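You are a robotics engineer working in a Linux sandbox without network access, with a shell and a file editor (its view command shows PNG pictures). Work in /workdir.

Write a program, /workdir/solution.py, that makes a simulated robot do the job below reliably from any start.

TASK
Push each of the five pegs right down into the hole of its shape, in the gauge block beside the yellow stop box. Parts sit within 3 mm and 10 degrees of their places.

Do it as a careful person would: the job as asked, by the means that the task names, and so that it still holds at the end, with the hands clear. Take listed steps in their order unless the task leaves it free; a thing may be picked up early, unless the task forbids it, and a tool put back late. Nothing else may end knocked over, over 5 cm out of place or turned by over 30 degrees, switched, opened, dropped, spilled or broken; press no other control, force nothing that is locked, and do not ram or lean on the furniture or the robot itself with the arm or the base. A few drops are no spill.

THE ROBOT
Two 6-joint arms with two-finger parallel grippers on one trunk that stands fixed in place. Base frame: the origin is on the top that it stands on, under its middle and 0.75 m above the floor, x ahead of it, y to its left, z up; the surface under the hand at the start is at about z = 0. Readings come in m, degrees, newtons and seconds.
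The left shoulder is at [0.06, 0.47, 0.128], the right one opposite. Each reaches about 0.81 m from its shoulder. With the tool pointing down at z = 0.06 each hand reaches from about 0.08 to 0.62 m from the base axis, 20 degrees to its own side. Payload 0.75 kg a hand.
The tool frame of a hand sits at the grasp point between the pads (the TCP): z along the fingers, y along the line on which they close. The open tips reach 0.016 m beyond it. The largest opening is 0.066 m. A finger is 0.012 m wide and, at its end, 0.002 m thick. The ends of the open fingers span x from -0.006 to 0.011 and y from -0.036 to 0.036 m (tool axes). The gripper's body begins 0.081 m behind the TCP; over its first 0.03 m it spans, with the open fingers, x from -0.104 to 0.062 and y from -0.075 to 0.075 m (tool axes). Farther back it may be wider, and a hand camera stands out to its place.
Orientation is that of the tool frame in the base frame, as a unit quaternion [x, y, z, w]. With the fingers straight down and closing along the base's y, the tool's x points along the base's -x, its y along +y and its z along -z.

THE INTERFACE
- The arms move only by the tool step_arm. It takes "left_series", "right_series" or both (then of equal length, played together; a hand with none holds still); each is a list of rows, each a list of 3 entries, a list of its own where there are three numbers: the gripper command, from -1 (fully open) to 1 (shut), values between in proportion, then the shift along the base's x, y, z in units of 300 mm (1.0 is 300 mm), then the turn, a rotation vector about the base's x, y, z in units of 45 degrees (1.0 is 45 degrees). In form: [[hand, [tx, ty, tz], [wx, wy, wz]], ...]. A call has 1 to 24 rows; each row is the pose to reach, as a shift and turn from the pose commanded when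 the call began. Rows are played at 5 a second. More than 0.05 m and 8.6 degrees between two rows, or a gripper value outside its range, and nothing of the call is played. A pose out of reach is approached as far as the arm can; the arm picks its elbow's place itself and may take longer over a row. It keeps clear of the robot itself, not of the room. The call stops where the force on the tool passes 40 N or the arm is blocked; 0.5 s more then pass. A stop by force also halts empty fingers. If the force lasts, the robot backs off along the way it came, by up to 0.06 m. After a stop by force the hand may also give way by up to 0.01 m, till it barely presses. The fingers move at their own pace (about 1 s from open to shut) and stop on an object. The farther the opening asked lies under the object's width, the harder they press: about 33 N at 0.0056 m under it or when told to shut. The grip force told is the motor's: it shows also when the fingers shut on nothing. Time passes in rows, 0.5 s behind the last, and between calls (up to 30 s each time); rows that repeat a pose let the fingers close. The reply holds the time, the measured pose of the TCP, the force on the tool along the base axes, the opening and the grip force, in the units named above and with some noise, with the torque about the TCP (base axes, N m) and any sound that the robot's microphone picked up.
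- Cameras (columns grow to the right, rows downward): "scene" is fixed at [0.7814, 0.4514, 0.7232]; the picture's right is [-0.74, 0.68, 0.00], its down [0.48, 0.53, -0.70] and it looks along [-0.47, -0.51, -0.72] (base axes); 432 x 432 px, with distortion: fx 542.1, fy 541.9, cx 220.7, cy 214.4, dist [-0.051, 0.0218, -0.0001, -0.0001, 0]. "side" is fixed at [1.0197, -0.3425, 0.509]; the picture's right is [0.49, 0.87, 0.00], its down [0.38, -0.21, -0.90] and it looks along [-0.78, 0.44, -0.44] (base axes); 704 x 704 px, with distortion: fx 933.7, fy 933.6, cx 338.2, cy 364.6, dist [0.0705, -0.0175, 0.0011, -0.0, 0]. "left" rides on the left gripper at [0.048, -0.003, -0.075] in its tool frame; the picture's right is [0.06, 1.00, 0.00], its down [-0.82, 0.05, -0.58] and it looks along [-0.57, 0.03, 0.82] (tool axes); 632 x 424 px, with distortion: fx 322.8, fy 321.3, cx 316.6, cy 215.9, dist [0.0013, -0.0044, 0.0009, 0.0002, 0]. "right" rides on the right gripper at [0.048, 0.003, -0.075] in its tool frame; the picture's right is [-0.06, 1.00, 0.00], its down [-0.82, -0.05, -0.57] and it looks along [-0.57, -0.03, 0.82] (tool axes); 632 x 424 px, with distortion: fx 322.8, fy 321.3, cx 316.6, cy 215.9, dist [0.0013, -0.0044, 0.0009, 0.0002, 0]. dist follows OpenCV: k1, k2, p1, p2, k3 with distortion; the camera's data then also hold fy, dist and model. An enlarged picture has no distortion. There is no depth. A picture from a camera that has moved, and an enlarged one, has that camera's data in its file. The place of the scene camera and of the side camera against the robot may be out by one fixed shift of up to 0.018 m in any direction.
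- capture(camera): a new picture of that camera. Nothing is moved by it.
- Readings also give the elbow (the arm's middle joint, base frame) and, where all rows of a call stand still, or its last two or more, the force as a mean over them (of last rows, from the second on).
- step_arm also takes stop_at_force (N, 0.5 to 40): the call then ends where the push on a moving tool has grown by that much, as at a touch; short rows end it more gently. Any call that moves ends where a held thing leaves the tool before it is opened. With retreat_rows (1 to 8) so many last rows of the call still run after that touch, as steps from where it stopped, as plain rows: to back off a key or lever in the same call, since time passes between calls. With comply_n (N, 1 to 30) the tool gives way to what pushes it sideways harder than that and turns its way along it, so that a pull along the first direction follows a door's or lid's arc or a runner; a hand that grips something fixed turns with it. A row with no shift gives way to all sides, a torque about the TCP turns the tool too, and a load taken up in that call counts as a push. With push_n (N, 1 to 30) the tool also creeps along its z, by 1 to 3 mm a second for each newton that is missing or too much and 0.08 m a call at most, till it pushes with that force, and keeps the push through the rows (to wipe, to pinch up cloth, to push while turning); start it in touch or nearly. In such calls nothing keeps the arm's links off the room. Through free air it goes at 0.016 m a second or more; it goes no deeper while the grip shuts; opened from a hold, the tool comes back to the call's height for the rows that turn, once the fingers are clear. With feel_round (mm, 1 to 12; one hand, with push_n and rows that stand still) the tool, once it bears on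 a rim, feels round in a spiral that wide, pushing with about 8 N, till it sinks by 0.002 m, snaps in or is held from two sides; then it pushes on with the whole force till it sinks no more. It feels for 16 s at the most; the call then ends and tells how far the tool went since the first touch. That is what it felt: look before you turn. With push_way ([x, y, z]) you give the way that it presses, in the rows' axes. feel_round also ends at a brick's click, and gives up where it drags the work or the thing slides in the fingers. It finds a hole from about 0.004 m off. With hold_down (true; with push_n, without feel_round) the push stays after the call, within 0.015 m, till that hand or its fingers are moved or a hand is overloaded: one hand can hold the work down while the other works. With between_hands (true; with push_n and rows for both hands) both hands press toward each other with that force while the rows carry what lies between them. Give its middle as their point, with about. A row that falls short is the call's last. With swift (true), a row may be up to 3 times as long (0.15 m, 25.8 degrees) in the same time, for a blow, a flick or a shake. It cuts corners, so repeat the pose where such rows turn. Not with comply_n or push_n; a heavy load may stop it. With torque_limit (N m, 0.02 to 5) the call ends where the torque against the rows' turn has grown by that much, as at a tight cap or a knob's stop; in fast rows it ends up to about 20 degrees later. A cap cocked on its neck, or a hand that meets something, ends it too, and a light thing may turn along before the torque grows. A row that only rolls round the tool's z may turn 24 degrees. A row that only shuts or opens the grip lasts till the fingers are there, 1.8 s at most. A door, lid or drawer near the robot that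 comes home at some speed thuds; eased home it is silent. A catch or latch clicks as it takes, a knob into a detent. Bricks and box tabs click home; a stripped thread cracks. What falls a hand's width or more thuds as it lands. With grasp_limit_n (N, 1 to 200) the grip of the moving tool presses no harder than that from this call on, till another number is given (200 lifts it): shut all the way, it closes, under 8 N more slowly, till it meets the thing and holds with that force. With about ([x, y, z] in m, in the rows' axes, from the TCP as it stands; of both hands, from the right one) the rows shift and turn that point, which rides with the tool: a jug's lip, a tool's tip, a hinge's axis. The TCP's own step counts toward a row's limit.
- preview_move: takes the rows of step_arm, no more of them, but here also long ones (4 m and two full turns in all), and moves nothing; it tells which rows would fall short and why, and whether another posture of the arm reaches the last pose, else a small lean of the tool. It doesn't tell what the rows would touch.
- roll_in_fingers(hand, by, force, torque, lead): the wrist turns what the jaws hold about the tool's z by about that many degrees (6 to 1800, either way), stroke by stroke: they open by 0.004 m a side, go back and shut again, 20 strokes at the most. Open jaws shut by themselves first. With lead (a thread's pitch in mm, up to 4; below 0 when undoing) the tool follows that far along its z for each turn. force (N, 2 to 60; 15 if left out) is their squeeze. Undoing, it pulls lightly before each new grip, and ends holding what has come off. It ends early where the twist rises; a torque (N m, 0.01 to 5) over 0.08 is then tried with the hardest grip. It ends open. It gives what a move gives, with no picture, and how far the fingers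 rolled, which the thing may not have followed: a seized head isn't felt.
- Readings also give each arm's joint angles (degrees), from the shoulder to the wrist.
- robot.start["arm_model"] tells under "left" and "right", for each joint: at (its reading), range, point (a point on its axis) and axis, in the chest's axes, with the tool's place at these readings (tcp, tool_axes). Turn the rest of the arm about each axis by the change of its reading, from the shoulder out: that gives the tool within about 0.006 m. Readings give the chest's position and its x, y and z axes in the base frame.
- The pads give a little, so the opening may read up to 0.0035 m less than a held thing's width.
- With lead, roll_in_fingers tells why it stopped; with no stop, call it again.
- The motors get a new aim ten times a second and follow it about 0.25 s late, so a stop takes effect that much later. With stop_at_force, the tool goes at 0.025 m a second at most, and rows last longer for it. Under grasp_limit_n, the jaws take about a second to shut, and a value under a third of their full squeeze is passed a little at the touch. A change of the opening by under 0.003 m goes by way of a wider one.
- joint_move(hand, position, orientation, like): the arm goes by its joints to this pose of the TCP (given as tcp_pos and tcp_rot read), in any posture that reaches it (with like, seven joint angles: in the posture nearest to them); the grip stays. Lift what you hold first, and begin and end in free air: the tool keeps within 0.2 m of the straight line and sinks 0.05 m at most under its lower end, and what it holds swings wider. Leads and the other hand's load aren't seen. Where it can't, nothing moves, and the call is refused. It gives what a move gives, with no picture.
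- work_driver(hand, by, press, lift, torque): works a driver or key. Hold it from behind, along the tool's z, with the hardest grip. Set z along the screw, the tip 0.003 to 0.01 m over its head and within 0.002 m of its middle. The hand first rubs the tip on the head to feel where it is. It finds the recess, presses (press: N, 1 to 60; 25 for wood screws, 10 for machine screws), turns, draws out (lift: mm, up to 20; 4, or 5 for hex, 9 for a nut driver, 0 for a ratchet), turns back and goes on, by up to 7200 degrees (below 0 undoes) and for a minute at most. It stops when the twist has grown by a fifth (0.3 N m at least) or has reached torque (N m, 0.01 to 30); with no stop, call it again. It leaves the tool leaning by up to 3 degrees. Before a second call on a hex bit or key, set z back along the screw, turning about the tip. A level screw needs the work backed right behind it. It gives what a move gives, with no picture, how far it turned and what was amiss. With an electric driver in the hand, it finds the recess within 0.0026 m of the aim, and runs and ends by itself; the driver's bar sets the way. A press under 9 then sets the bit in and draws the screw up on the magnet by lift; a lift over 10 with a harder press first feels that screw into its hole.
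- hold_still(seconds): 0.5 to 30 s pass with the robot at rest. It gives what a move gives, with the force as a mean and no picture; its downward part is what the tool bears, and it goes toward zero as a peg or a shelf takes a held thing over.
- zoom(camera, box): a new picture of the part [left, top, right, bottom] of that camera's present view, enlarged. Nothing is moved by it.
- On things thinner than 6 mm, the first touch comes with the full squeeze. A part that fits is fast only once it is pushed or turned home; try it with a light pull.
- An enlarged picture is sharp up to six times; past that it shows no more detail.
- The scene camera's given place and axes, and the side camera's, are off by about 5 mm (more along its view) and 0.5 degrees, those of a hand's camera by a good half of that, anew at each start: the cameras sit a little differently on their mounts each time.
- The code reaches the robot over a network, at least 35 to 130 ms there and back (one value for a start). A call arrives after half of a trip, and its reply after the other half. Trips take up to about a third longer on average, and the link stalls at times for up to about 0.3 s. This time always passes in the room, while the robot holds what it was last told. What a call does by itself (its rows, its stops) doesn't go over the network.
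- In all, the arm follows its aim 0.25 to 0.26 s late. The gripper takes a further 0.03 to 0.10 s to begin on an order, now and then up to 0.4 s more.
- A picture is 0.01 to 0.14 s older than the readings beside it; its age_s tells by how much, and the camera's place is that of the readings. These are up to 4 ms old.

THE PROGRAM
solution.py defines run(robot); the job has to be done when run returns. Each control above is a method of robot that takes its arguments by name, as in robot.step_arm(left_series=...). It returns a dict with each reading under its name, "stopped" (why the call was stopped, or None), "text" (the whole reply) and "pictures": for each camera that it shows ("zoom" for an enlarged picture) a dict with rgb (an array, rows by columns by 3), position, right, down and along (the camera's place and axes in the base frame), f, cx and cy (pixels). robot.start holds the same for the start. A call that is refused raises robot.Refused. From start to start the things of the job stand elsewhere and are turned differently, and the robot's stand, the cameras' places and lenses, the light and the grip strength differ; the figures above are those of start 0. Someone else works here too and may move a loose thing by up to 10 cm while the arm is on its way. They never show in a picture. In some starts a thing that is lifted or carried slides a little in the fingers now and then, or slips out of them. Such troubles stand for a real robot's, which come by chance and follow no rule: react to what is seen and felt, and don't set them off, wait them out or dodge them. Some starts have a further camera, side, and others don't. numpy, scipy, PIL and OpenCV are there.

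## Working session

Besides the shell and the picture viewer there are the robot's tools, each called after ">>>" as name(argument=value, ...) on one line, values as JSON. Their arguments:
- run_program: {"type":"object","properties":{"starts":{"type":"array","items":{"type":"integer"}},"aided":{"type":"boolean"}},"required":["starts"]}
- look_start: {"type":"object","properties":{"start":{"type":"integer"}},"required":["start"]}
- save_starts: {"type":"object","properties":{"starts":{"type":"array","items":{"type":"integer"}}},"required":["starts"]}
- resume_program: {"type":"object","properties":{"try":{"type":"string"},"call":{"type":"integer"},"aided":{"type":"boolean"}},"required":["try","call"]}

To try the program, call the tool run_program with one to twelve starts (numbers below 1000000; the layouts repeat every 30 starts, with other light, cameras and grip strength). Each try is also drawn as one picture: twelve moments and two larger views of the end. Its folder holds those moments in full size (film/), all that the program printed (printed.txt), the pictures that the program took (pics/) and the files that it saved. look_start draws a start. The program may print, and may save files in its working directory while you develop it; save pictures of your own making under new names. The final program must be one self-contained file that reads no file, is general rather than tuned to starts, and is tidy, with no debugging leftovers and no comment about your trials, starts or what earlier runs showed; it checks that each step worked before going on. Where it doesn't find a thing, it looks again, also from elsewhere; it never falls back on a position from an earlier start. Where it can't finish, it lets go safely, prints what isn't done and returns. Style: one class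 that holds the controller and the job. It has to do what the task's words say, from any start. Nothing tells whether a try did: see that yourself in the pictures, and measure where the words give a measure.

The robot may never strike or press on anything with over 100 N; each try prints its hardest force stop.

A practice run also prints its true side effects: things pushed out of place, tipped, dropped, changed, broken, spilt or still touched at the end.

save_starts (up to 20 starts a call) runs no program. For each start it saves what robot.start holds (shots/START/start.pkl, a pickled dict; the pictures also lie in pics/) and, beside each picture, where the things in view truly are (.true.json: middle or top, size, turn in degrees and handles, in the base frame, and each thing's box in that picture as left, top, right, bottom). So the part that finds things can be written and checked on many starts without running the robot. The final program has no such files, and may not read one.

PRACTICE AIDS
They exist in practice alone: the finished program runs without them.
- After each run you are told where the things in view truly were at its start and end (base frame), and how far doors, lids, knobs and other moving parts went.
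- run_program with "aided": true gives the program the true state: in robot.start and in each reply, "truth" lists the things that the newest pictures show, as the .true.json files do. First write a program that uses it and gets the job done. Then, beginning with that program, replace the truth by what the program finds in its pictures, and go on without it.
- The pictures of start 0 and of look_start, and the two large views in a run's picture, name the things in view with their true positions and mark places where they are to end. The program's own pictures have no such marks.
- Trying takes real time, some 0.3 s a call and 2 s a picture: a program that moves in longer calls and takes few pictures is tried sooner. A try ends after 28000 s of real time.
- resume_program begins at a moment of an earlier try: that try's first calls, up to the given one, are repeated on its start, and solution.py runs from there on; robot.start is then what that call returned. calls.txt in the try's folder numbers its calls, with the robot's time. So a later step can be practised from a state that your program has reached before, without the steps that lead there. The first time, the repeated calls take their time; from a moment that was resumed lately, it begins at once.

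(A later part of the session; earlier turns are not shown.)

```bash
        whole = self.pictures[name]
        size = np.array(whole["rgb"].shape[1::-1])
        low, high = np.zeros(2), size
        if points is not None:
            lens = Record(frame=frame, f=whole["f"], centre=np.array([whole["cx"], whole["cy"]]))
            pixels = project(lens, points).clip(0, size)
            extent = size * np.clip((np.ptp(pixels, axis=0) / size).max(), 1 / 6, 1)
            low = ((pixels.min(0) + pixels.max(0) - extent) / 2).clip(0, size - extent)
            high = low + extent
        reply = self.robot.zoom(camera=name, box=[int(edge) for edge in (*low, *high)])
        return make_view(reply["pictures"]["zoom"], frame)

    def own_blockers(self, camera):
        return [] if isinstance(camera, str) else hand_bodies(self.tool(camera), camera.width)[:2]

    def register(self, view, blockers, reach=25 * MM):
        """The move that puts a view where it must be to see the block so; None if the block is not made out."""
        found = locate(view, self.block, spun(self.block.frame, (-5, -2.5, 0, 2.5, 5)), reach, slack(10, 3),
                       blockers + self.other_pegs())
        return self.block.frame @ inv(found.frame) if found.edges > 0.55 and found.count > 50 else None

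    def aim_camera(self, arm, point, subject, crossing=None):
        """Take a hand to where its camera sees the subject (points) well, if possible across a direction."""
        options = np.array(list(product((0.2, 0.25, 0.3, 0.36), np.arange(-180, 180, 15) * DEG, (25, 35, 45, 55))))
        distance, heading, elevation = options.T
        rots = tool_rot(heading, (55 - elevation) * DEG)
        eyes = point - distance[:, None] * (rots @ arm.lens[:3, 2])
        postures = self.posture(arm, pose(eyes - rots @ arm.lens[:3, 3], rots))
        costs = strain(postures) + 12 * distance + ((elevation - (50 if crossing is None else 35)) / 15) ** 2
        if crossing is not None:
            costs += 3 * np.cos(heading - crossing) ** 2
        worker = self.arm_bodies(self.other(arm))
        blockers = worker + self.other_pegs(self.other(arm).peg) * (crossing is not None)
        for k in np.flatnonzero(costs < 20):
            costs[k] += 15 * hidden(eyes[k], subject, blockers, 2 * MM).mean()
        for k in np.argsort(costs)[:np.sum(costs < 20)]:
            if clearance(self.arm_points(arm, postures[k]), worker + self.obstacles()) > 45 * MM:
                self.travel(arm, postures[k])
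                return True
        return False

    def calibrate(self, arm):
        """Place the hand's camera by the fingertips that it sees, and the hand by the block."""
        self.aim_camera(arm, self.block.frame[:3, 3], carry(self.block.frame, BLOCK.corners))
        view = self.snap(arm)
        frame, view.frame = view.frame, arm.lens
        fingers = finger_marks(arm.width)
        found = locate(view, fingers, [fingers.frame], 10 * MM, slack(4, 0.3))
        if found.edges > 0.6:
            arm.lens = inv(found.frame) @ arm.lens
        view.frame = frame = self.tool(arm) @ arm.lens
        shift = self.register(view, self.own_blockers(arm), 60 * MM)
        if shift is None:
            raise RuntimeError(f"the {arm.name} hand does not see the block")
        self.correct(arm, shift @ frame)
        arm.calibrated = True
        self.park(arm)

    def lookouts(self):
        """The cameras to search with: the fixed ones, then each hand's from several places."""
        yield from self.fixed
        for arm, (x, y) in product(self.arms, ((0.3, -0.05), (0.5, 0.1), (0.3, 0.15), (0.3, -0.2))):
            point = np.array([x, y, 0.03])
            heading = np.arctan2(*(point - arm.shoulder)[1::-1])
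            rot = tool_rot(heading, 5 * DEG)
            q = self.posture(arm, pose(point - 0.36 * rot @ arm.lens[:3, 2] - rot @ arm.lens[:3, 3], rot))
            if within_limits(q):
                self.park(self.other(arm))
                self.travel(arm, q)
                yield arm

    def find_block(self):
        places = [pose([x, y, BLOCK_TOP]) for x, y in product((0.42, 0.53, 0.64), (-0.01, 0.1, 0.21))]
        guesses = np.vstack([spun(place, np.arange(0, 360, 6)) for place in places])
        flat = slack(20, 5, rise=15, tipping=1)
        for camera in self.lookouts():
            view = self.snap(camera, around([0.53, 0.1, BLOCK_TOP], 0.25, 0.01))
            rough = locate(view, self.block, guesses, 60 * MM, flat, self.own_blockers(camera), 2.5 * MM, keep=6)
            if rough.score == 0:
                continue
            view = self.snap(camera, carry(rough.frame, BLOCK.corners * 1.25))
            found = locate(view, self.block, spun(rough.frame, (-2, 0, 2, 178, 180, 182)), 12 * MM, flat,
                           self.own_blockers(camera))
            if found.edges > 0.6 and found.contrast > 0.15:
                self.block.frame = pose([*found.frame[:2, 3], BLOCK_TOP], turn(2, yaw_of(found.frame)))
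                self.registered.clear()
                return
        raise RuntimeError("the gauge block was not found")

    def steady(self, camera):
        """Bring a camera into line with the block, where it sees the block."""
        if isinstance(camera, str) and camera in self.registered:
            return
        view = self.snap(camera, carry(self.block.frame, BLOCK.corners * 1.35))
        shift = self.register(view, self.own_blockers(camera), 40 * MM)
        if shift is None:
            return
        if isinstance(camera, str):
            prior, view.frame = view.frame, shift @ view.frame
            view.frame = nudged(view.frame, np.zeros(6))
            middle = self.block.frame[:3, 3]
            seen = carry(inv(view.frame), middle)
            view.frame = pose(middle - prior[:3, :3] @ seen, prior[:3, :3])
            fit([(view, self.block, self.other_pegs())], [(view, slack(12, 0.4))])
            self.fixed[camera] = view.frame
            self.registered.add(camera)
        else:
            self.correct(camera, shift @ view.frame)

    def find_fixtures(self):
        """Find the plate by its handles, and the rack."""
        flat = slack(20, 5, rise=2, tipping=0.3)
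        handles = Record(shape=HANDLE_MARKS, colour=HANDLE_COLOUR, frame=None)
        self.rack.frame = None
        for camera in self.lookouts():
            self.steady(camera)
            view, blockers = self.snap(camera, around([0.3, 0.05, 0.03], 0.33, 0.03)), self.own_blockers(camera)
            found = locate(view, handles, spun(pose([0.36, 0.11, 0]), np.arange(-15, 16, 1.5)), 90 * MM, flat,
                           blockers, 2.5 * MM)
            if self.plate.frame is None and found.contrast > 0.4:
                self.plate.frame = found.frame
            found = locate(view, self.rack, spun(pose([0.27, -0.05, 0]), np.arange(0, 180, 3)), 130 * MM, flat,
                           blockers, 2.5 * MM)
            if self.rack.frame is None and found.contrast > 0.4:
                self.rack.frame = found.frame
            if self.plate.frame is not None:
                return
        raise RuntimeError("the plate was not found")

    def spots(self, camera, peg):
        """Where to look for a peg: where it last was, then the patches of its colour, area by area."""
        if peg.frame is not None:
            yield carry(peg.frame, UP * PEG_LENGTH / 2)
        for middle in ((0.27, -0.06), (0.52, 0.1), (0.27, 0.2), (0.52, -0.2)):
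            view = self.snap(camera, around([*middle, 0.03], 0.22, 0.02))
            grid = np.stack(np.meshgrid(*(np.arange(-0.22, 0.22, 2 * MM) + m for m in middle), [0.03]), -1)[:, :, 0]
            pixels = project(view, grid)
            shade = sample(tint(view.image, peg.colour), pixels) * in_picture(view, pixels)
            patch = cv2.GaussianBlur(shade, (0, 0), 3.5) - 1.5 * cv2.GaussianBlur(shade, (0, 0), 12)
            for _ in range(3):
                row, column = np.unravel_index(patch.argmax(), patch.shape)
                if patch[row, column] > 0.1:
                    pixel = pixels[row, column]
                    yield cast(view, pixel, self.ground(grid[row, column]) + 20 * MM)
                cv2.circle(patch, (int(column), int(row)), 18, 0, -1)

    def find_peg(self, peg):
        """Find a loose peg, standing or lying."""
        for camera in self.lookouts():
            self.steady(camera)
            blockers = self.obstacles(peg)[:2] + self.other_pegs(peg) + self.own_blockers(camera)
            for spot in self.spots(camera, peg):
                view = self.snap(camera, around(spot, 45 * MM, 35 * MM))
                foot = np.r_[spot[:2], self.ground(spot)]
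                turns = np.arange(0, 360 / peg.kind.symmetry, 7.5)
                found = locate(view, peg, spun(pose(foot), turns), 20 * MM, slack(10, 6, 3, 0.7), blockers, keep=4)
                if found.edges < 0.8 or found.contrast < 0.4:
                    lying = locate(view, peg, lying_poses(peg.kind, foot), 20 * MM, slack(10, 6, 3, 5), blockers, keep=6)
                    found = max(found, lying, key=lambda match: match.score)
                if found.edges > 0.6 and found.contrast > 0.3:
                    if peg.frame is None or norm(found.frame[:3, 3] - peg.frame[:3, 3]) > 4 * MM:
                        peg.doubted = False
                    peg.frame = found.frame
                    return
        peg.frame = None
        raise RuntimeError(f"the {peg.name} peg was not found")

    def sight_peg(self, arm, peg, reach):
        """Correct the hand's pose by the loose peg in front of it."""
        view = self.snap(arm, around(carry(peg.frame, UP * PEG_LENGTH / 2), reach + 20 * MM, reach + 28 * MM))
        blockers = self.own_blockers(arm) + self.other_pegs(peg) + self.obstacles(peg)[:2] * (reach < 15 * MM)
        found = locate(view, peg, spun(peg.frame, (-8, -4, 0, 4, 8)), reach, slack(8, 3), blockers, keep=4)
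        if found.edges < 0.5 or found.contrast < 0.25:
            raise RuntimeError(f"the {peg.name} peg is not where it was")
        if norm(gap(found.frame, peg.frame)[:3]) > 12 * MM and not peg.doubted:
            peg.doubted = True
            raise RuntimeError(f"the {peg.name} peg may have been moved")
        self.correct(arm, peg.frame @ inv(found.frame) @ view.frame)

    def sight_load(self, arm, view=None):
        """Measure how the peg sits between the fingers."""
        peg, tool = arm.peg, self.tool(arm)
        peg.frame = tool @ arm.held
        view = view or self.snap(arm, around(carry(peg.frame, UP * PEG_LENGTH / 2), 30 * MM, 38 * MM))
        blockers = self.own_blockers(arm) + [self.block] * int(peg.depth > 0)
        for swings in ((0,), np.arange(-45, 46, 5)):
            found = locate(view, peg, spun(tool, swings, axis=1) @ arm.held, 12 * MM, slack(4, 4), blockers, keep=4)
            if found.edges > 0.7 and found.contrast > 0.4:
                break
        if found.edges < 0.5 or found.contrast < 0.25:
            raise RuntimeError(f"the {peg.name} peg is not seen in the hand")
        peg.frame, arm.held = found.frame, inv(tool) @ found.frame

    def sight_hole(self, arm, hole, watcher):
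        """Measure the held peg against the block, with the hand's own camera and the watching one."""
        peg = arm.peg
        area = np.vstack([around(hole[:3, 3], 55 * MM, 5 * MM), carry(self.tool(arm) @ arm.held, peg.shape.corners)])
        own, far = self.snap(arm, area), watcher and self.snap(watcher, area)
        self.sight_load(arm, own)
        shifts = [self.register(own, self.own_blockers(arm))]
        if far:
            hands = self.own_blockers(watcher) + hand_bodies(self.tool(arm), arm.width)
            shift = self.register(far, hands)
            if shift is None:
                far = None
            else:
                far.frame = shift @ far.frame
                found = locate(far, peg, [peg.frame], 20 * MM, slack(6, 3), hands + self.other_pegs(peg) + [self.block])
                if found.edges > 0.5 and found.contrast > 0.25:
                    shifts.append(found.frame @ inv(peg.frame))
        start, results = (own.frame, peg.frame, far and far.frame), []
        for shift in [shift for shift in shifts if shift is not None]:
            own.frame, peg.frame = shift @ start[0], shift @ start[1]
            hand = hand_bodies(own.frame @ inv(arm.lens), arm.width)
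            views, free = [(own, hand[:2])], [(own, slack(5, 2)), (peg, slack(5, 2))]
            if far:
                far.frame = start[2]
                views.append((far, hand + self.own_blockers(watcher)))
                free.append((far, slack(10, 2)))
            sights = [(view, self.block, hands + self.other_pegs()) for view, hands in views]
            sights += [(view, peg, hands + self.other_pegs(peg) + [self.block]) for view, hands in views]
            fit(sights, free)
            score = sum(found.score * found.count for found in (match(*sight) for sight in sights))
            results.append((score, own.frame, peg.frame, far and far.frame))
        if not results:
            raise RuntimeError(f"the hole for the {peg.name} peg is not seen")
        _, camera, peg.frame, far_camera = max(results, key=lambda result: result[0])
        self.correct(arm, camera)
        if far:
            self.correct(watcher, far_camera)
        arm.held = inv(self.tool(arm)) @ peg.frame

    def sight_seat(self, arm, peg):
        """Measure how deep a released peg stands in its hole."""
        hole = self.block.frame @ peg.kind.hole
        view = self.snap(arm, around(hole[:3, 3] + UP * 20 * MM, 60 * MM, 35 * MM))
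        fingers = self.own_blockers(arm)
        shift = self.register(view, fingers)
        if shift is None:
            return False
        view.frame = shift @ view.frame
        self.correct(arm, view.frame)
        guesses = [shifted(hole, -UP * depth) for depth in np.arange(0, HOLE_DEPTH + MM, 2.5 * MM)]
        blockers = self.own_blockers(arm) + self.other_pegs(peg) + [self.block]
        found = locate(view, peg, guesses, 2 * MM, slack(0.4, 1, rise=5), blockers)
        if found.edges < 0.5 or found.contrast < 0.25:
            return False
        peg.frame, peg.depth = found.frame, BLOCK_TOP - found.frame[2, 3]
        return True

E
cat > src/job3.py <<'E'
    # ------------------------------------------------------------ planning

    def holes(self, peg):
        """The peg's poses at the mouth of its hole, one for each way it fits."""
        return spun(self.block.frame @ peg.kind.hole, np.arange(peg.kind.symmetry) * 360 / peg.kind.symmetry)

    def crowding(self, peg, tool, opening):
        """A cost for how near the hand comes to other things at a pose and on its way there."""
        obstacles = self.obstacles(peg)
        room = min(clearance(hand_points(backed(tool, back), opening), obstacles) + back / 20
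                   for back in (0, 20 * MM, 45 * MM))
        floor = 0.5 * MM if lean_of(peg.frame) > 30 * DEG else 2.5 * MM
        return np.inf if room < floor else max(0, 2.5 - room / (4 * MM)) ** 2

    def grasp_options(self, peg):
        """The peg's grasps; on a lying peg they are lifted until the fingertips clear the ground."""
        grasps = Record(**vars(peg.grasps))
        grasps.costs = grasps.costs + ((grasps.tilts - 15 * DEG) / (25 * DEG)) ** 2
        if lean_of(peg.frame) > 30 * DEG:
            tools = peg.frame @ grasps.frames
            floor = carry(peg.frame, peg.shape.corners)[:, 2].min()
            lows = [hand_points(tool, width + 16 * MM)[:len(FINGER_SKINS[0]) * 2, 2].min()
                    for tool, width in zip(tools, grasps.widths)]
            lifts = np.maximum(0, floor + 1.5 * MM - np.array(lows))
            grasps.frames = inv(peg.frame) @ shifted(tools, np.outer(lifts, UP))
            grasps.costs = (np.minimum(peg.grasps.costs, 3) + (np.arcsin(np.abs(tools[:, 2, 1])) / (8 * DEG)) ** 2
                            + (np.arccos(-tools[:, 2, 2]) / (30 * DEG)) ** 2 + 100 * (lifts > 16 * MM))
        return grasps

    def best_move(self, peg, start, goals, onward, grasps, limit=40):
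        """The cheapest arm, grasp and goal for taking the peg from start; onward is each goal's own cost."""
        best, tables = None, []
        for arm in self.arms:
            takes = np.maximum(*(strain(self.posture(arm, shifted(start @ grasps.frames, UP * z))) for z in (0, 20 * MM)))
            usable = np.flatnonzero(takes + grasps.costs < limit)
            table = np.full((len(goals), len(takes)), np.inf)
            if len(usable):
                puts = strain(self.posture(arm, shifted(goals[:, None] @ grasps.frames[usable], UP * 15 * MM)))
                table[:, usable] = (takes + grasps.costs)[usable] + puts + onward[:, None]
            tables.append(table)
        tables, taking = np.array(tables), {}
        for index in np.argsort(tables, axis=None)[:1500]:
            side, goal, g = np.unravel_index(index, tables.shape)
            cost, opening = tables[side, goal, g], grasps.widths[g] + 16 * MM
            if cost >= limit:
                break
            if g not in taking:
                taking[g] = self.crowding(peg, start @ grasps.frames[g], opening)
            if cost + taking[g] < limit:
                cost += taking[g] + self.crowding(peg, goals[goal] @ grasps.frames[g], opening - 8 * MM)
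                if cost < limit:
                    limit = cost
                    best = Record(cost=cost, arm=self.arms[side], grasp=grasps.frames[g], width=grasps.widths[g],
                                  goal=goals[goal])
        return best

    def free_places(self, peg, count):
        """Level places with much room around them, where a peg can be stood."""
        obstacles = [body for body in self.obstacles(peg) if body.shape is not PLATE]
        corners = np.vstack([skin(body.shape, 30 * MM) @ body.frame[:3, :3].T + body.frame[:3, 3]
                             for body in obstacles if body.shape is not POLE])
        places = []
        for x, y in product(np.arange(0.2, 0.56, 0.03), np.arange(-0.2, 0.26, 0.03)):
            levels = {round(self.ground(np.r_[[x, y] + offset, 0]), 3) for offset in ring(40 * MM, (0, 90, 180, 270))}
            if len(levels) == 1:
                places.append((min(norm(corners[:, :2] - [x, y]).min(), 0.12) - 0.1 * norm([x - 0.4, y]), x, y, *levels))
        chosen = []
        for room, *place in sorted(places, reverse=True):
            if room > 0.04 and all(norm(np.subtract(place, other)) > 0.08 for other in chosen):
                chosen.append(place)
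        return np.vstack([spun(pose(place), np.arange(0, 360, 20)) for place in chosen[:count]])

    def plan(self, peg):
        """A move to the hole, or else to a free place from which a better grasp is to be had."""
        seats = shifted(self.holes(peg), -UP * 12 * MM)
        grasps, direct = self.grasp_options(peg), None
        if lean_of(peg.frame) < 30 * DEG:
            direct = self.best_move(peg, peg.frame, seats, np.zeros(len(seats)), grasps)
        if direct and direct.cost < 8 + 10 * peg.moves:
            return direct, True
        stands = self.free_places(peg, 4)
        upright = self.grasp_options(Record(**{**vars(peg), "frame": stands[0]}))
        onward = [self.best_move(peg, stand, seats, np.zeros(len(seats)), upright) for stand in stands]
        onward = np.array([move.cost + 3 if move else np.inf for move in onward])
        staged = self.best_move(peg, peg.frame, stands, onward, grasps, limit=direct.cost if direct else 90)
        if not (staged or direct):
            raise RuntimeError(f"no arm can bring the {peg.name} peg to its hole")
        return staged or direct, not staged

    # ------------------------------------------------------------ handling

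    def fetch(self, arm, peg, grasp, width):
        """Grip a loose peg and lift it."""
        goal = peg.frame @ grasp
        self.park(self.other(arm))
        self.travel(arm, self.posture(arm, shifted(backed(goal, 55 * MM), UP * 15 * MM)))
        self.sight_peg(arm, peg, 30 * MM)
        arm.opening = min(width + 16 * MM, FULL_OPENING)
        self.settle(arm, backed(goal, 32 * MM), 2 * MM)
        self.sight_peg(arm, peg, 8 * MM)
        self.settle(arm, backed(goal, 28 * MM), 1.5 * MM)
        self.settle(arm, goal, 1.5 * MM)
        self.sight_peg(arm, peg, 6 * MM)
        self.settle(arm, goal)
        self.grip(arm, 0)
        if abs(arm.width - width) > 5 * MM:
            raise RuntimeError(f"the fingers missed the {peg.name} peg")
        arm.peg, arm.held, arm.holding = peg, inv(self.tool(arm)) @ peg.frame, arm.width
        self.rise(arm, 60 * MM)
        self.check_load(arm)
        self.sight_load(arm)

    def check_load(self, arm):
        if arm.peg and arm.width < arm.holding - 5 * MM:
            peg, arm.peg = arm.peg, None
            peg.frame, peg.depth = None, 0
            raise RuntimeError(f"the {peg.name} peg slipped out of the fingers")

    def let_go(self, arm):
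        """Open a little and draw the hand back along the fingers."""
        arm.peg.frame, arm.peg = self.tool(arm) @ arm.held, None
        self.grip(arm, arm.width + 10 * MM)
        self.glide(arm, shifted(backed(self.tool(arm), 45 * MM), UP * 10 * MM), free=False)
        self.grip(arm, FULL_OPENING)

    def stand(self, arm, place):
        """Set the held peg upright at a free place."""
        peg = arm.peg
        self.travel(arm, self.posture(arm, shifted(place, UP * 40 * MM) @ inv(arm.held)))
        self.check_load(arm)
        self.sight_load(arm)
        self.settle(arm, shifted(place, UP * 12 * MM) @ inv(arm.held))
        self.glide(arm, shifted(place, -UP * 8 * MM) @ inv(arm.held), step=4 * MM, free=False)
        self.move(arm, [arm.q], push=1)
        peg.moves += 1
        self.let_go(arm)

    def insert(self, arm, hole):
        """Line the held peg up over its hole, put it in and push it down."""
        peg, watcher = arm.peg, self.other(arm)

        def over(height):
            return shifted(hole, UP * height) @ inv(arm.held)

        self.travel(arm, self.posture(arm, over(45 * MM)))
        self.check_load(arm)
        subject = around(hole[:3, 3] + UP * 10 * MM, 15 * MM, 10 * MM)
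        watcher = self.aim_camera(watcher, hole[:3, 3] + UP * 15 * MM, subject,
                                  crossing=np.arctan2(*over(0)[1::-1, 1]) - np.pi / 2) and watcher
        self.sight_hole(arm, hole, watcher)
        self.settle(arm, over(12 * MM), 1.5 * MM)
        self.sight_hole(arm, hole, watcher)
        for attempt in range(5):
            self.settle(arm, over(3 * MM), 0.6 * MM)
            self.sight_hole(arm, hole, watcher)
            self.settle(arm, over(2.5 * MM), 0.5 * MM)
            self.glide(arm, over(-8 * MM), step=2.5 * MM, free=False)
            self.check_load(arm)
            peg.depth = BLOCK_TOP - (self.tool(arm) @ arm.held)[2, 3]
            self.sight_hole(arm, hole, watcher)
            if peg.depth > 3 * MM:
                break
        else:
            raise RuntimeError(f"the {peg.name} peg does not enter its hole")
        self.glide(arm, over(-HOLE_DEPTH), step=3 * MM, push=6)
        self.sight_hole(arm, hole, watcher)
        self.move(arm, [arm.q], push=1)
        self.let_go(arm)
        self.sight_seat(arm, peg)
        if watcher:
            self.sight_seat(watcher, peg)
            self.park(watcher)

    # ------------------------------------------------------------ the job

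    def loose_pegs(self):
        """The pegs that are not in their holes, those for the farthest holes first."""
        return sorted((peg for peg in self.pegs if peg.depth < 3 * MM), key=lambda peg: (
            peg.failures // 2, -norm((self.block.frame @ peg.kind.hole)[:3, 3] - self.arms[0].shoulder)))

    def prepare(self):
        for arm in self.arms:
            self.jump(arm, arm.rest)
        self.find_block()
        self.find_fixtures()
        for arm in self.arms:
            self.calibrate(arm)

    def advance(self):
        for peg in self.loose_pegs():
            self.find_peg(peg)
        peg = self.loose_pegs()[0]
        move, direct = self.plan(peg)
        self.fetch(move.arm, peg, move.grasp, move.width)
        if direct:
            self.insert(move.arm, shifted(move.goal, UP * 12 * MM))
        else:
            self.stand(move.arm, move.goal)
        self.park(move.arm)

    def run(self):
        self.prepare()
        for _ in range(8):
            if self.loose_pegs():
                self.advance()


def run(robot):
    PegJob(robot).run()
E
python3 - <<'E'
s=open('/workdir/src/geo.py').read()
s=s.replace('''def norm(vectors):''','''def backed(tool, distance):
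    return tool @ pose([0, 0, -distance])


def around(point, width, height):
    """The corners of a box reaching so far to each side of a point, and so far up and down."""
    return np.asarray(point) + np.array(list(product((-1, 1), repeat=3))) * [width, width, height]


def norm(vectors):''')
s=s.replace("JOINT_ZERO =","MOVING_JOINTS = [0, 1, 3, 4, 5, 6]\nJOINT_ZERO =")
s=s.replace("from scipy.spatial import ConvexHull, cKDTree","from scipy.spatial import ConvexHull")
open('/workdir/src/geo.py','w').write(s)
s=open('/workdir/src/parts.py').read()
s=s.replace('''BLOCK = block_shape''','''BLOCK = block_shape''')
s=s.replace('''

# ---------------------------------------------------------------- the gripper''','''

def lying_poses(kind, point):
    """The ways in which a peg can lie on the ground with its middle over a point."""
    poses = []
    for normal in side_normals(kind.outline)[:len(kind.outline) // kind.symmetry]:
        on_face = pose(rot=turn(1, np.pi / 2) @ turn(2, -np.arctan2(normal[1], normal[0])))
        on_face = shifted(on_face, [-PEG_LENGTH / 2, 0, (kind.outline @ normal).max()])
        poses.append(spun(pose(point), np.arange(0, 360, 10)) @ on_face)
    return np.vstack(poses)


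# ---------------------------------------------------------------- the gripper''')
open('/workdir/src/parts.py','w').write(s)
E
cat > src/hook.py <<'E'


# ---- development only
import pickle, time, traceback
np.set_printoptions(precision=1, suppress=True, linewidth=220)
def fmt(g): return np.r_[g[:3]/MM, g[3:]/DEG]
def say(*a): print(*a, file=open('dev.txt', 'a'))
LOG = Record(n=0, clock=0, pics=0, last=None, fits=[])
_match, _locate, _fit = match, locate, fit
def dump(view, body, blockers, tag):
    LOG.fits.append(dict(n=view.n, tag=tag, view=view.frame, f=view.f, centre=view.centre, frame=body.frame, name=name_of(body),
                         blockers=[(b.frame, b.shape.faces) for b in blockers]))
def name_of(body):
    for n, k in KINDS.items():
        if body.shape is k.shape: return n
    return {id(BLOCK): 'block', id(RACK): 'rack', id(HANDLE_MARKS): 'handles'}.get(id(body.shape), 'fingers')
def locate(view, body, guesses, reach, freedom, blockers=(), *a, **k):
    t = time.process_time(); f = _locate(view, body, guesses, reach, freedom, blockers, *a, **k)
    if f.frame is not None:
        ref = body.frame if body.frame is not None else np.eye(4)
        say('    loc', view.n, name_of(body)[:5], 'e%.2f c%.2f n%d' % (f.edges, f.contrast, f.count), fmt(gap(f.frame, ref)), '%.1fs' % (time.process_time()-t))
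        dump(view, Record(shape=body.shape, frame=f.frame), blockers, 'loc')
    return f
def fit(sights, free, *a, **k):
    _fit(sights, free, *a, **k)
    if len(sights) > 1:
        say('    joint', ' | '.join('%d %s e%.2f n%d' % (v.n, name_of(b)[:3], m.edges, m.count) for v, b, bl in sights for m in [match(v, b, bl)]))
        for s in sights: dump(*s, 'joint')
class Spy:
    def __init__(s, robot): s.r = robot; s.start = robot.start; s.Refused = robot.Refused
    def __getattr__(s, n):
        def call(**k):
            LOG.n += 1; r = getattr(s.r, n)(**k)
            if 'clock' in r:
                LOG.clock = r['clock']; LOG.last = r
                odd = [l for l in r['text'].splitlines() if not l.startswith(('clock', 'left_', 'right_', 'chest', 'left joints', 'right joints'))]
                if odd or r['stopped']: say('  !!', LOG.n, n, r['stopped'], odd)
            return r
        return call
class DevJob(PegJob):
    def snap(s, *a, **k):
        v = super().snap(*a, **k); v.n = LOG.n; return v
    def move(s, arm, postures, **k):
        super().move(arm, postures, **k)
        say('   mv', LOG.n, arm.name[0], 'miss', fmt(gap(forward(arm.shoulder, arm.q)[0], forward(arm.shoulder, postures[-1])[0])), 'q', (arm.q/DEG).round(), 'w%.1f' % (arm.width/MM), k or '')
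    def sight_hole(s, arm, hole, watcher):
        super().sight_hole(arm, hole, watcher)
        say('  TIP', fmt(gap(arm.peg.frame, hole)), 'held', fmt(gap(arm.held, LOG.held)))
    def plan(s, peg):
        t = time.process_time(); m, d = super().plan(peg)
        say(' PLAN', peg.name, m.arm.name, 'direct' if d else 'staged', 'cost %.1f tilt %.0f w %.0f' % (m.cost, np.degrees(np.arccos(-m.grasp[2, 2])), m.width/MM), (m.goal[:3, 3]/MM).round(), '%.1fs' % (time.process_time()-t))
        LOG.held = inv(m.grasp); return m, d
    def sight_seat(s, arm, peg):
        ok = super().sight_seat(arm, peg); say(' SEAT', peg.name, arm.name, ok, '%.1f' % (peg.depth/MM)); return ok
def traced(name):
    def f(s, *a, **k):
        say(' >', name, LOG.n, LOG.clock, *[getattr(x, 'name', '') for x in a if isinstance(x, Record)])
        try: return getattr(PegJob, name)(s, *a, **k)
        except RuntimeError as e:
            if not getattr(e, 'told', 0): say(' TROUBLE', LOG.n, e); e.told = 1
            raise
    setattr(DevJob, name, f)
for _n in ('calibrate', 'find_peg', 'fetch', 'insert', 'stand', 'let_go', 'press', 'recover', 'feel'):
    if hasattr(PegJob, _n): traced(_n)
def run(robot):
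    job = DevJob(Spy(robot))
    try: job.run()
    except Exception: print(traceback.format_exc()[-700:]); say(traceback.format_exc())
    print('depths', [round(p.depth/MM, 1) for p in job.pegs], 'calls', LOG.n, 'clock', LOG.clock)
    pickle.dump(LOG.fits, open('fits.pkl', 'wb'))
E
cat > build.sh <<'E'
#!/bin/bash
cd /workdir/src
cat geo.py shapes.py vision.py parts.py job1.py job2.py job3.py > ../final.py
if [ "$1" = final ]; then cp ../final.py ../solution.py; else cat ../final.py hook.py > ../solution.py; fi
python3 -m py_compile ../solution.py
E
chmod +x build.sh && ./build.sh && wc -l solution.py; python3 -c "import pyflakes" 2>&1
```

```text
1323 solution.py
Traceback (most recent call last):
  File "<string>", line 1, in <module>
    import pyflakes
ModuleNotFoundError: No module named 'pyflakes'
```

>>> run_program(starts=[3])

```text
start 3: the program ran to its end; ended at 490 s after 323 calls; force stops 0; side effects: none; picture: runs/008_start3/film.png
truly, at the start (base frame, m): gauge block middle [0.457, 0.139, 0.044], turned 101.0 degrees; triangular peg middle [0.214, -0.065, 0.028], turned -98.0 degrees; square peg middle [0.228, 0.095, 0.028], turned 171.0 degrees; hexagonal peg middle [0.219, -0.133, 0.028], turned 109.0 degrees; half-round peg middle [0.216, 0.001, 0.028], turned 77.0 degrees; flat peg middle [0.28, -0.05, 0.032], turned -90.0 degrees; yellow box stop release knob middle [0.427, 0.323, 0.124], turned to -0.0 degrees (shut 0.0, open 40.0); yellow box stop button middle [0.427, 0.323, 0.112], slid to -0.0 (shut 0.0, open 0.005); yellow stop box middle [0.427, 0.331, 0.073], turned -89.0 degrees; black practice cube middle [0.281, 0.335, 0.018], turned -89.0 degrees; peg rack middle [0.28, -0.05, 0.007], turned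 -90.0 degrees; green practice cube middle [0.243, 0.297, 0.018], turned -88.0 degrees; yellow practice cube middle [0.281, 0.373, 0.018], turned -91.0 degrees; blue practice cube middle [0.243, 0.335, 0.018], turned -90.0 degrees; cube tray middle [0.262, 0.335, 0.008], turned -90.0 degrees; red practice cube middle [0.243, 0.373, 0.018], turned -92.0 degrees
truly, at the end (base frame, m): gauge block middle [0.457, 0.139, 0.044], turned 101.0 degrees; triangular peg middle [0.474, 0.057, 0.066], turned -99.0 degrees; square peg middle [0.466, 0.096, 0.066], turned -133.0 degrees; hexagonal peg middle [0.457, 0.139, 0.066], turned -180.0 degrees; half-round peg middle [0.449, 0.182, 0.066], turned 172.0 degrees; flat peg middle [0.441, 0.225, 0.066], turned 46.0 degrees; thumb screw middle [0.275, 0.484, 0.015], turned -90.0 degrees; thumb screw middle [0.275, 0.52, 0.015], turned -90.0 degrees; thumb screw middle [0.275, 0.448, 0.015], turned -90.0 degrees; yellow box stop release knob middle [0.427, 0.323, 0.124], turned to -0.0 degrees (shut 0.0, open 40.0); yellow practice cube middle [0.281, 0.373, 0.018], turned -91.0 degrees; yellow box stop button middle [0.427, 0.323, 0.112], slid to -0.0 (shut 0.0, open 0.005); red practice cube middle [0.243, 0.373, 0.018], turned -92.0 degrees; black practice cube middle [0.281, 0.335, 0.018], turned -89.0 degrees; blue practice cube middle [0.243, 0.335, 0.018], turned -90.0 degrees; yellow stop box middle [0.427, 0.331, 0.073], turned -89.0 degrees
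truly, parts that move: yellow box stop release knob turns from 0 (shut) to 40 (open) degrees: -0 at the start, -0 to -0 on the way, -0 at the end; yellow box stop button slides from 0 (shut) to 5 (open) mm: -0 at the start, -0 to -0 on the way, -0 at the end; laptop lid turns from 0 (shut) to 113 (open) degrees: 113.1 at the start, 113.1 to 113.1 on the way, 113.1 at the end; turntable disc turns from 0 (shut) to 360 (open) degrees: 0 at the start, 0 to 0 on the way, 0 at the end; laptop enter key slides from 0 (shut) to 1 (open) mm: -0 at the start, -0 to -0 on the way, -0 at the end
depths [np.float64(18.9), np.float64(18.4), np.float64(18.7), np.float64(18.5), np.float64(18.4)] calls 323 clock 490.2
```

```bash
cd /workdir && grep -v "   mv" runs/008_start3/dev.txt | cut -c1-150 | head -75; sed -n '/> insert/,/let_go/p' runs/008_start3/dev.txt | grep -E "mv|TIP" | head -40 | cut -c1-130
```

```text
    loc 3 block e0.90 c0.52 n527 [475.  143.7  47.9   0.2   0.3 101.2] 3.3s
    loc 4 block e0.89 c0.63 n527 [476.1 143.5  47.1   0.5   0.5 101.2] 0.9s
    loc 5 block e0.89 c0.64 n527 [-1.2 -0.2 -6.7 -0.2  1.1  0. ] 1.1s
    loc 6 handl e0.83 c0.46 n196 [384.  118.8  -0.4  -0.   -0.    1.1] 0.7s
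    loc 6 rack e0.94 c0.60 n189 [299.2 -46.3  -0.1  -0.   -0.   90.4] 0.9s
 > calibrate 6 4.5 left
    loc 8 finge e0.97 c0.81 n120 [-0.8 -2.9  1.8  0.1 -0.1 -0. ] 0.2s
    loc 8 block e0.77 c0.62 n513 [-15.6   1.9  -3.4   3.6  -0.4  -1.8] 1.2s
 > calibrate 9 21.1 right
    loc 12 finge e0.94 c0.71 n120 [-1.3  1.6  0.1  0.1 -0.1 -0.1] 0.2s
    loc 12 block e0.80 c0.44 n488 [-20.2  -7.3  -4.3  -0.9   0.6   1.2] 1.4s
 > find_peg 14 34.9 triangular
    loc 16 trian e0.92 c0.64 n115 [232.8 -66.8  -0.5  -0.4  -0.2  82.4] 0.3s
 > find_peg 16 34.9 square
    loc 18 squar e0.87 c0.43 n123 [246.8  97.4  -0.2  -0.2  -0.2  81.7] 0.4s
 > find_peg 18 34.9 hexagonal
    loc 20 hexag e0.89 c0.73 n133 [ 239.1 -130.5   -0.8   -0.1   -0.4   20.3] 0.5s
 > find_peg 20 34.9 half-round
    loc 22 half- e0.86 c0.77 n127 [234.7   2.9  -0.4   0.   -0.5  80.3] 0.6s
 > find_peg 22 34.9 flat
    loc 24 flat e0.81 c1.00 n99 [300.5 -47.6   0.5  -0.    0.   89.7] 0.5s
 PLAN triangular left direct cost 0.0 tilt 15 w 25 [493.  57.  44.] 0.1s
 > fetch 24 34.9 left triangular
    loc 27 trian e0.92 c0.86 n140 [-1.8 -5.7 -2.5 -0.2 -0.5  0.2] 0.5s
    loc 31 trian e0.89 c0.93 n143 [-0.9  0.2  0.6 -0.2  0.1 -0.4] 0.4s
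    loc 34 trian e0.88 c0.97 n133 [-0.6  0.8  1.7 -0.3 -0.3  0.6] 0.4s
    loc 43 trian e0.92 c0.97 n89 [ 0.2  0.4  0.5 -0.7 -0.1  0.2] 0.2s
 > insert 43 63.5 left
    loc 47 trian e0.91 c0.97 n89 [-0.1  0.  -0.   0.1  0.  -0.3] 0.3s
    loc 47 block e0.78 c0.74 n94 [-0.7  0.2 -2.5  0.6  1.2  0.3] 0.5s
    loc 48 block e0.83 c0.30 n298 [-3.   2.5  1.7  0.1  0.   0.5] 0.8s
    loc 48 trian e0.96 c0.97 n85 [ 3.   1.1  0.1 -0.3  0.2 -1. ] 0.4s
    joint 47 blo e0.74 n94 | 48 blo e0.83 n297 | 47 tri e0.89 n89 | 48 tri e0.93 n86
    joint 47 blo e0.72 n94 | 48 blo e0.83 n301 | 47 tri e0.80 n115 | 48 tri e0.95 n85
  TIP [ 1.8 -0.3 43.2 -0.6  0.4 -1.3] held [ 1.1  0.1  1.   0.1 -0.2  0.5]
    loc 52 trian e0.92 c0.98 n90 [-0.1  0.4  0.4 -0.  -0.2  0.7] 0.2s
    loc 52 block e0.69 c0.55 n60 [ 2.   0.7  0.3 -0.1  0.3 -1.5] 0.3s
    loc 53 block e0.79 c0.31 n239 [-0.6  0.1  0.5 -0.   0.1  0. ] 0.5s
    loc 53 trian e0.93 c0.99 n93 [ 0.5 -0.2 -0.5  0.   0.5 -1.2] 0.3s
    joint 52 blo e0.67 n61 | 53 blo e0.79 n238 | 52 tri e0.89 n89 | 53 tri e0.91 n91
    joint 52 blo e0.65 n61 | 53 blo e0.79 n239 | 52 tri e0.91 n90 | 53 tri e0.93 n91
  TIP [ 0.4  0.3 11.4 -0.   0.7 -0.1] held [ 1.4  0.2  0.6 -0.1 -0.1  0.2]
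    loc 57 trian e0.90 c0.98 n90 [-0.   0.   0.1 -0.1  0.   0.2] 0.2s
    loc 57 block e0.64 c0.41 n64 [ 2.2 -0.1  1.5  0.5  0.1 -1.9] 0.3s
    loc 58 block e0.79 c0.36 n202 [-2.  -2.2  1.4 -0.6  0.1 -0.8] 0.5s
    loc 58 trian e0.91 c0.99 n58 [ 3.7  2.5 -2.5  0.6  0.5  0.1] 0.3s
    joint 57 blo e0.66 n65 | 58 blo e0.79 n202 | 57 tri e0.88 n89 | 58 tri e0.89 n93
    joint 57 blo e0.62 n62 | 58 blo e0.79 n203 | 57 tri e0.79 n114 | 58 tri e0.89 n95
  TIP [1.2 0.8 2.2 0.2 0.6 0.1] held [ 1.5  0.2  0.5 -0.1 -0.2  0.3]
    loc 62 trian e0.90 c1.00 n62 [ 0.1 -0.   0.2 -0.2 -0.1  0.5] 0.2s
    loc 62 block e0.85 c0.18 n58 [ 2.1  0.9 -1.  -0.3 -0.7 -0.8] 0.3s
    loc 63 block e0.78 c0.38 n191 [-1.5 -1.2  0.9 -0.5  0.1 -0.8] 0.5s
    loc 63 trian e0.83 c1.00 n47 [ 3.2  1.5 -2.7  0.2  0.8 -0. ] 0.2s
    joint 62 blo e0.83 n63 | 63 blo e0.79 n178 | 62 tri e0.90 n62 | 63 tri e0.81 n50
    joint 62 blo e0.63 n72 | 63 blo e0.78 n186 | 62 tri e0.74 n87 | 63 tri e0.81 n49
  TIP [  1.7   1.1 -10.5  -0.6   1.1   0.5] held [ 1.1  0.2  0.6 -0.1 -0.5  0.4]
    loc 65 trian e0.91 c1.00 n54 [-0.   0.2  0.1  0.   0.   0.5] 0.2s
    loc 65 block e0.83 c0.16 n55 [ 2.4  0.9 -3.5 -0.6 -0.3 -0.2] 0.3s
    loc 66 block e0.78 c0.37 n182 [-0.5 -0.5  0.1 -0.1  0.  -0.1] 0.5s
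    loc 66 trian e0.78 c1.00 n33 [ 1.7  0.9 -1.1  0.   0.3 -0.4] 0.2s
    joint 65 blo e0.81 n70 | 66 blo e0.78 n180 | 65 tri e0.90 n57 | 66 tri e0.73 n38
    joint 65 blo e0.81 n69 | 66 blo e0.78 n180 | 65 tri e0.82 n78 | 66 tri e0.74 n40
  TIP [  0.1   0.2 -18.4  -0.2  -0.1  -0.1] held [ 1.8  0.2  0.3 -0.2  0.1  0.3]
 > let_go 67 101.2 left
    loc 71 block e0.77 c0.48 n58 [-1.7 -0.2  1.8  0.4  0.7 -0.4] 0.3s
    loc 71 trian e0.88 c0.98 n106 [ 0.7 -0.3 -2.   0.5  0.7  0.2] 0.3s
 SEAT triangular left True 20.2
    loc 72 block e0.80 c0.35 n263 [-0.6  0.2  0.3  0.1 -0.   0.1] 0.5s
    loc 72 trian e0.84 c1.00 n96 [-0.1  0.4  1.3 -0.8 -0.1 -0.5] 0.3s
 SEAT triangular right True 18.9
 > find_peg 75 118.1 square
    loc 76 squar e0.87 c0.43 n123 [ 0.   0.   0.   0.   0.  -0.5] 0.5s
 > find_peg 76 118.1 hexagonal
    loc 77 hexag e0.89 c0.76 n133 [ 0.  -0.  -0.  -0.  -0.  -0.1] 0.5s
 > find_peg 77 118.1 half-round
   mv 44 l miss [ 0.7 -0.1 -3.5  0.3  0.1  0.2] q [-45.  56.  25.  -3.  87.  25.] w23.8 
   mv 46 r miss [-0.9  0.1  1.2  0.1  0.1  0.1] q [ 67.  24.  80. -22.  53.  46.] w66.1 
  TIP [ 1.8 -0.3 43.2 -0.6  0.4 -1.3] held [ 1.1  0.1  1.   0.1 -0.2  0.5]
   mv 49 l miss [-1.1 -0.3 -3.5  0.3  0.1  0. ] q [-45.  55.  34.  -2.  79.  24.] w23.8 
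   mv 50 l miss [-1.  -0.7 -1.3  0.2 -0.  -0. ] q [-45.  55.  34.  -2.  80.  24.] w23.8 
   mv 51 l miss [ 0.1  0.2 -0.6  0.1  0.   0. ] q [-45.  55.  34.  -2.  80.  24.] w23.8 
  TIP [ 0.4  0.3 11.4 -0.   0.7 -0.1] held [ 1.4  0.2  0.6 -0.1 -0.1  0.2]
   mv 54 l miss [-0.   0.6 -1.2  0.5  0.1 -0.4] q [-45.  55.  37.  -2.  77.  25.] w23.8 
   mv 55 l miss [ 0.5  0.1 -0.4 -0.1  0.1 -0.2] q [-45.  54.  37.  -2.  77.  25.] w23.8 
   mv 56 l miss [ 0.4  0.1  0.1 -0.2  0.1 -0.1] q [-45.  54.  37.  -2.  77.  24.] w23.8 
  TIP [1.2 0.8 2.2 0.2 0.6 0.1] held [ 1.5  0.2  0.5 -0.1 -0.2  0.3]
   mv 59 l miss [-0.1  0.7  0.7  0.1  0.3  0. ] q [-45.  54.  38.  -2.  76.  24.] w23.8 
   mv 60 l miss [-0.1 -0.1 -0.2  0.2 -0.3  0. ] q [-45.  53.  38.  -2.  76.  24.] w23.8 
   mv 61 l miss [ 0.5  1.  -0.8 -0.  -0.3  0.1] q [-45.  53.  41.  -2.  73.  25.] w23.8 {'free': False}
  TIP [  1.7   1.1 -10.5  -0.6   1.1   0.5] held [ 1.1  0.2  0.6 -0.1 -0.5  0.4]
   mv 64 l miss [ 1.2  0.9  0.8 -0.  -0.4 -0. ] q [-46.  53.  43.  -1.  71.  25.] w23.8 {'push': 6}
  TIP [  0.1   0.2 -18.4  -0.2  -0.1  -0.1] held [ 1.8  0.2  0.3 -0.2  0.1  0.3]
   mv 67 l miss [-0.2  0.1  0.2 -0.2 -0.3  0. ] q [-46.  53.  44.  -1.  70.  25.] w23.8 {'push': 1}
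   mv 91 l miss [-0.9  1.6 -3.1  0.4  0.4  0.1] q [-44.  43.  50.   4.  75.   1.] w19.1 
   mv 92 r miss [-0.6  0.2 -0.7 -0.   0.1  0.1] q [ 62.  24.  80. -11.  48.  21.] w66.1 
  TIP [-0.1  1.5 43.   0.5  0.7 -0.9] held [-0.1  0.1 -1.5  0.  -0.1  0.6]
   mv 95 l miss [ 0.8  0.7 -2.2  0.2  0.1  0.1] q [-44.  43.  55.   4.  68.  -0.] w19.1 
   mv 96 l miss [-0.4  0.1 -4.7  0.2  0.2 -0.3] q [-44.  43.  55.   4.  68.   0.] w19.1 
   mv 97 l miss [-0.1 -0.4 -1.2  0.1  0.2 -0.2] q [-44.  43.  55.   4.  68.   0.] w19.1 
  TIP [-0.1 -0.2 10.9 -0.3  1.2 -0.8] held [-0.2 -0.  -1.3  0.3 -0.3  0.9]
   mv 100 l miss [ 0.6  0.9 -0.7 -0.1  0.4 -0.1] q [-44.  43.  57.   5.  66.  -1.] w19.1 
   mv 101 l miss [-0.1 -0.2 -0.9  0.2 -0.1  0.4] q [-45.  43.  57.   6.  66.  -2.] w19.1 
   mv 102 l miss [-0.7 -0.3 -1.   0.1  0.  -0.1] q [-45.  43.  57.   5.  66.  -2.] w19.1 
   mv 103 l miss [ 0.2 -0.9  1.6 -0.2  0.  -0.1] q [-45.  43.  56.   5.  66.  -1.] w19.1 
   mv 104 l miss [ 0.8  0.7 -0.1 -0.  -0.1  0.3] q [-44.  43.  57.   5.  66.  -2.] w19.1 
   mv 105 l miss [-0.4 -0.3  0.  -0.1  0.   0.1] q [-45.  43.  57.   5.  66.  -2.] w19.1 
  TIP [-0.5 -0.4  3.6  0.2 -0.   1.1] held [-0.2  0.1 -1.5  0.1 -0.4 -0. ]
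   mv 108 l miss [-0.7 -0.4  1.7  0.1  0.   0. ] q [-44.  43.  57.   5.  66.  -0.] w19.1 
   mv 109 l miss [-0.3  0.6 -3.4  0.2  0.4  0.1] q [-44.  43.  57.   4.  65.  -0.] w19.1 
   mv 110 l miss [ 0.2 -0.1 -3.   0.1  0.1 -0.1] q [-44.  43.  57.   4.  65.   0.] w19.1 
   mv 111 l miss [ 0.3 -0.1 -0.7  0.   0.1 -0.1] q [-44.  43.  57.   4.  66.   0.] w19.1 
   mv 112 l miss [ 0.3 -0.2  0.2 -0.1 -0.2 -0.1] q [-44.  43.  57.   5.  65.  -0.] w19.1 
   mv 113 l miss [-0.5 -0.1  0.7  0.2 -0.1  0.1] q [-44.  44.  58.   5.  64.  -0.] w19.1 {'free': False}
  TIP [-0.6 -0.4 -7.6 -0.4  0.3 -1.2] held [-0.3 -0.3 -1.2  0.9 -0.3  1. ]
   mv 116 l miss [ 0.6 -0.2  2.  -0.1 -0.4 -0.3] q [-45.  44.  59.   6.  62.  -2.] w19.2 {'push': 6}
```

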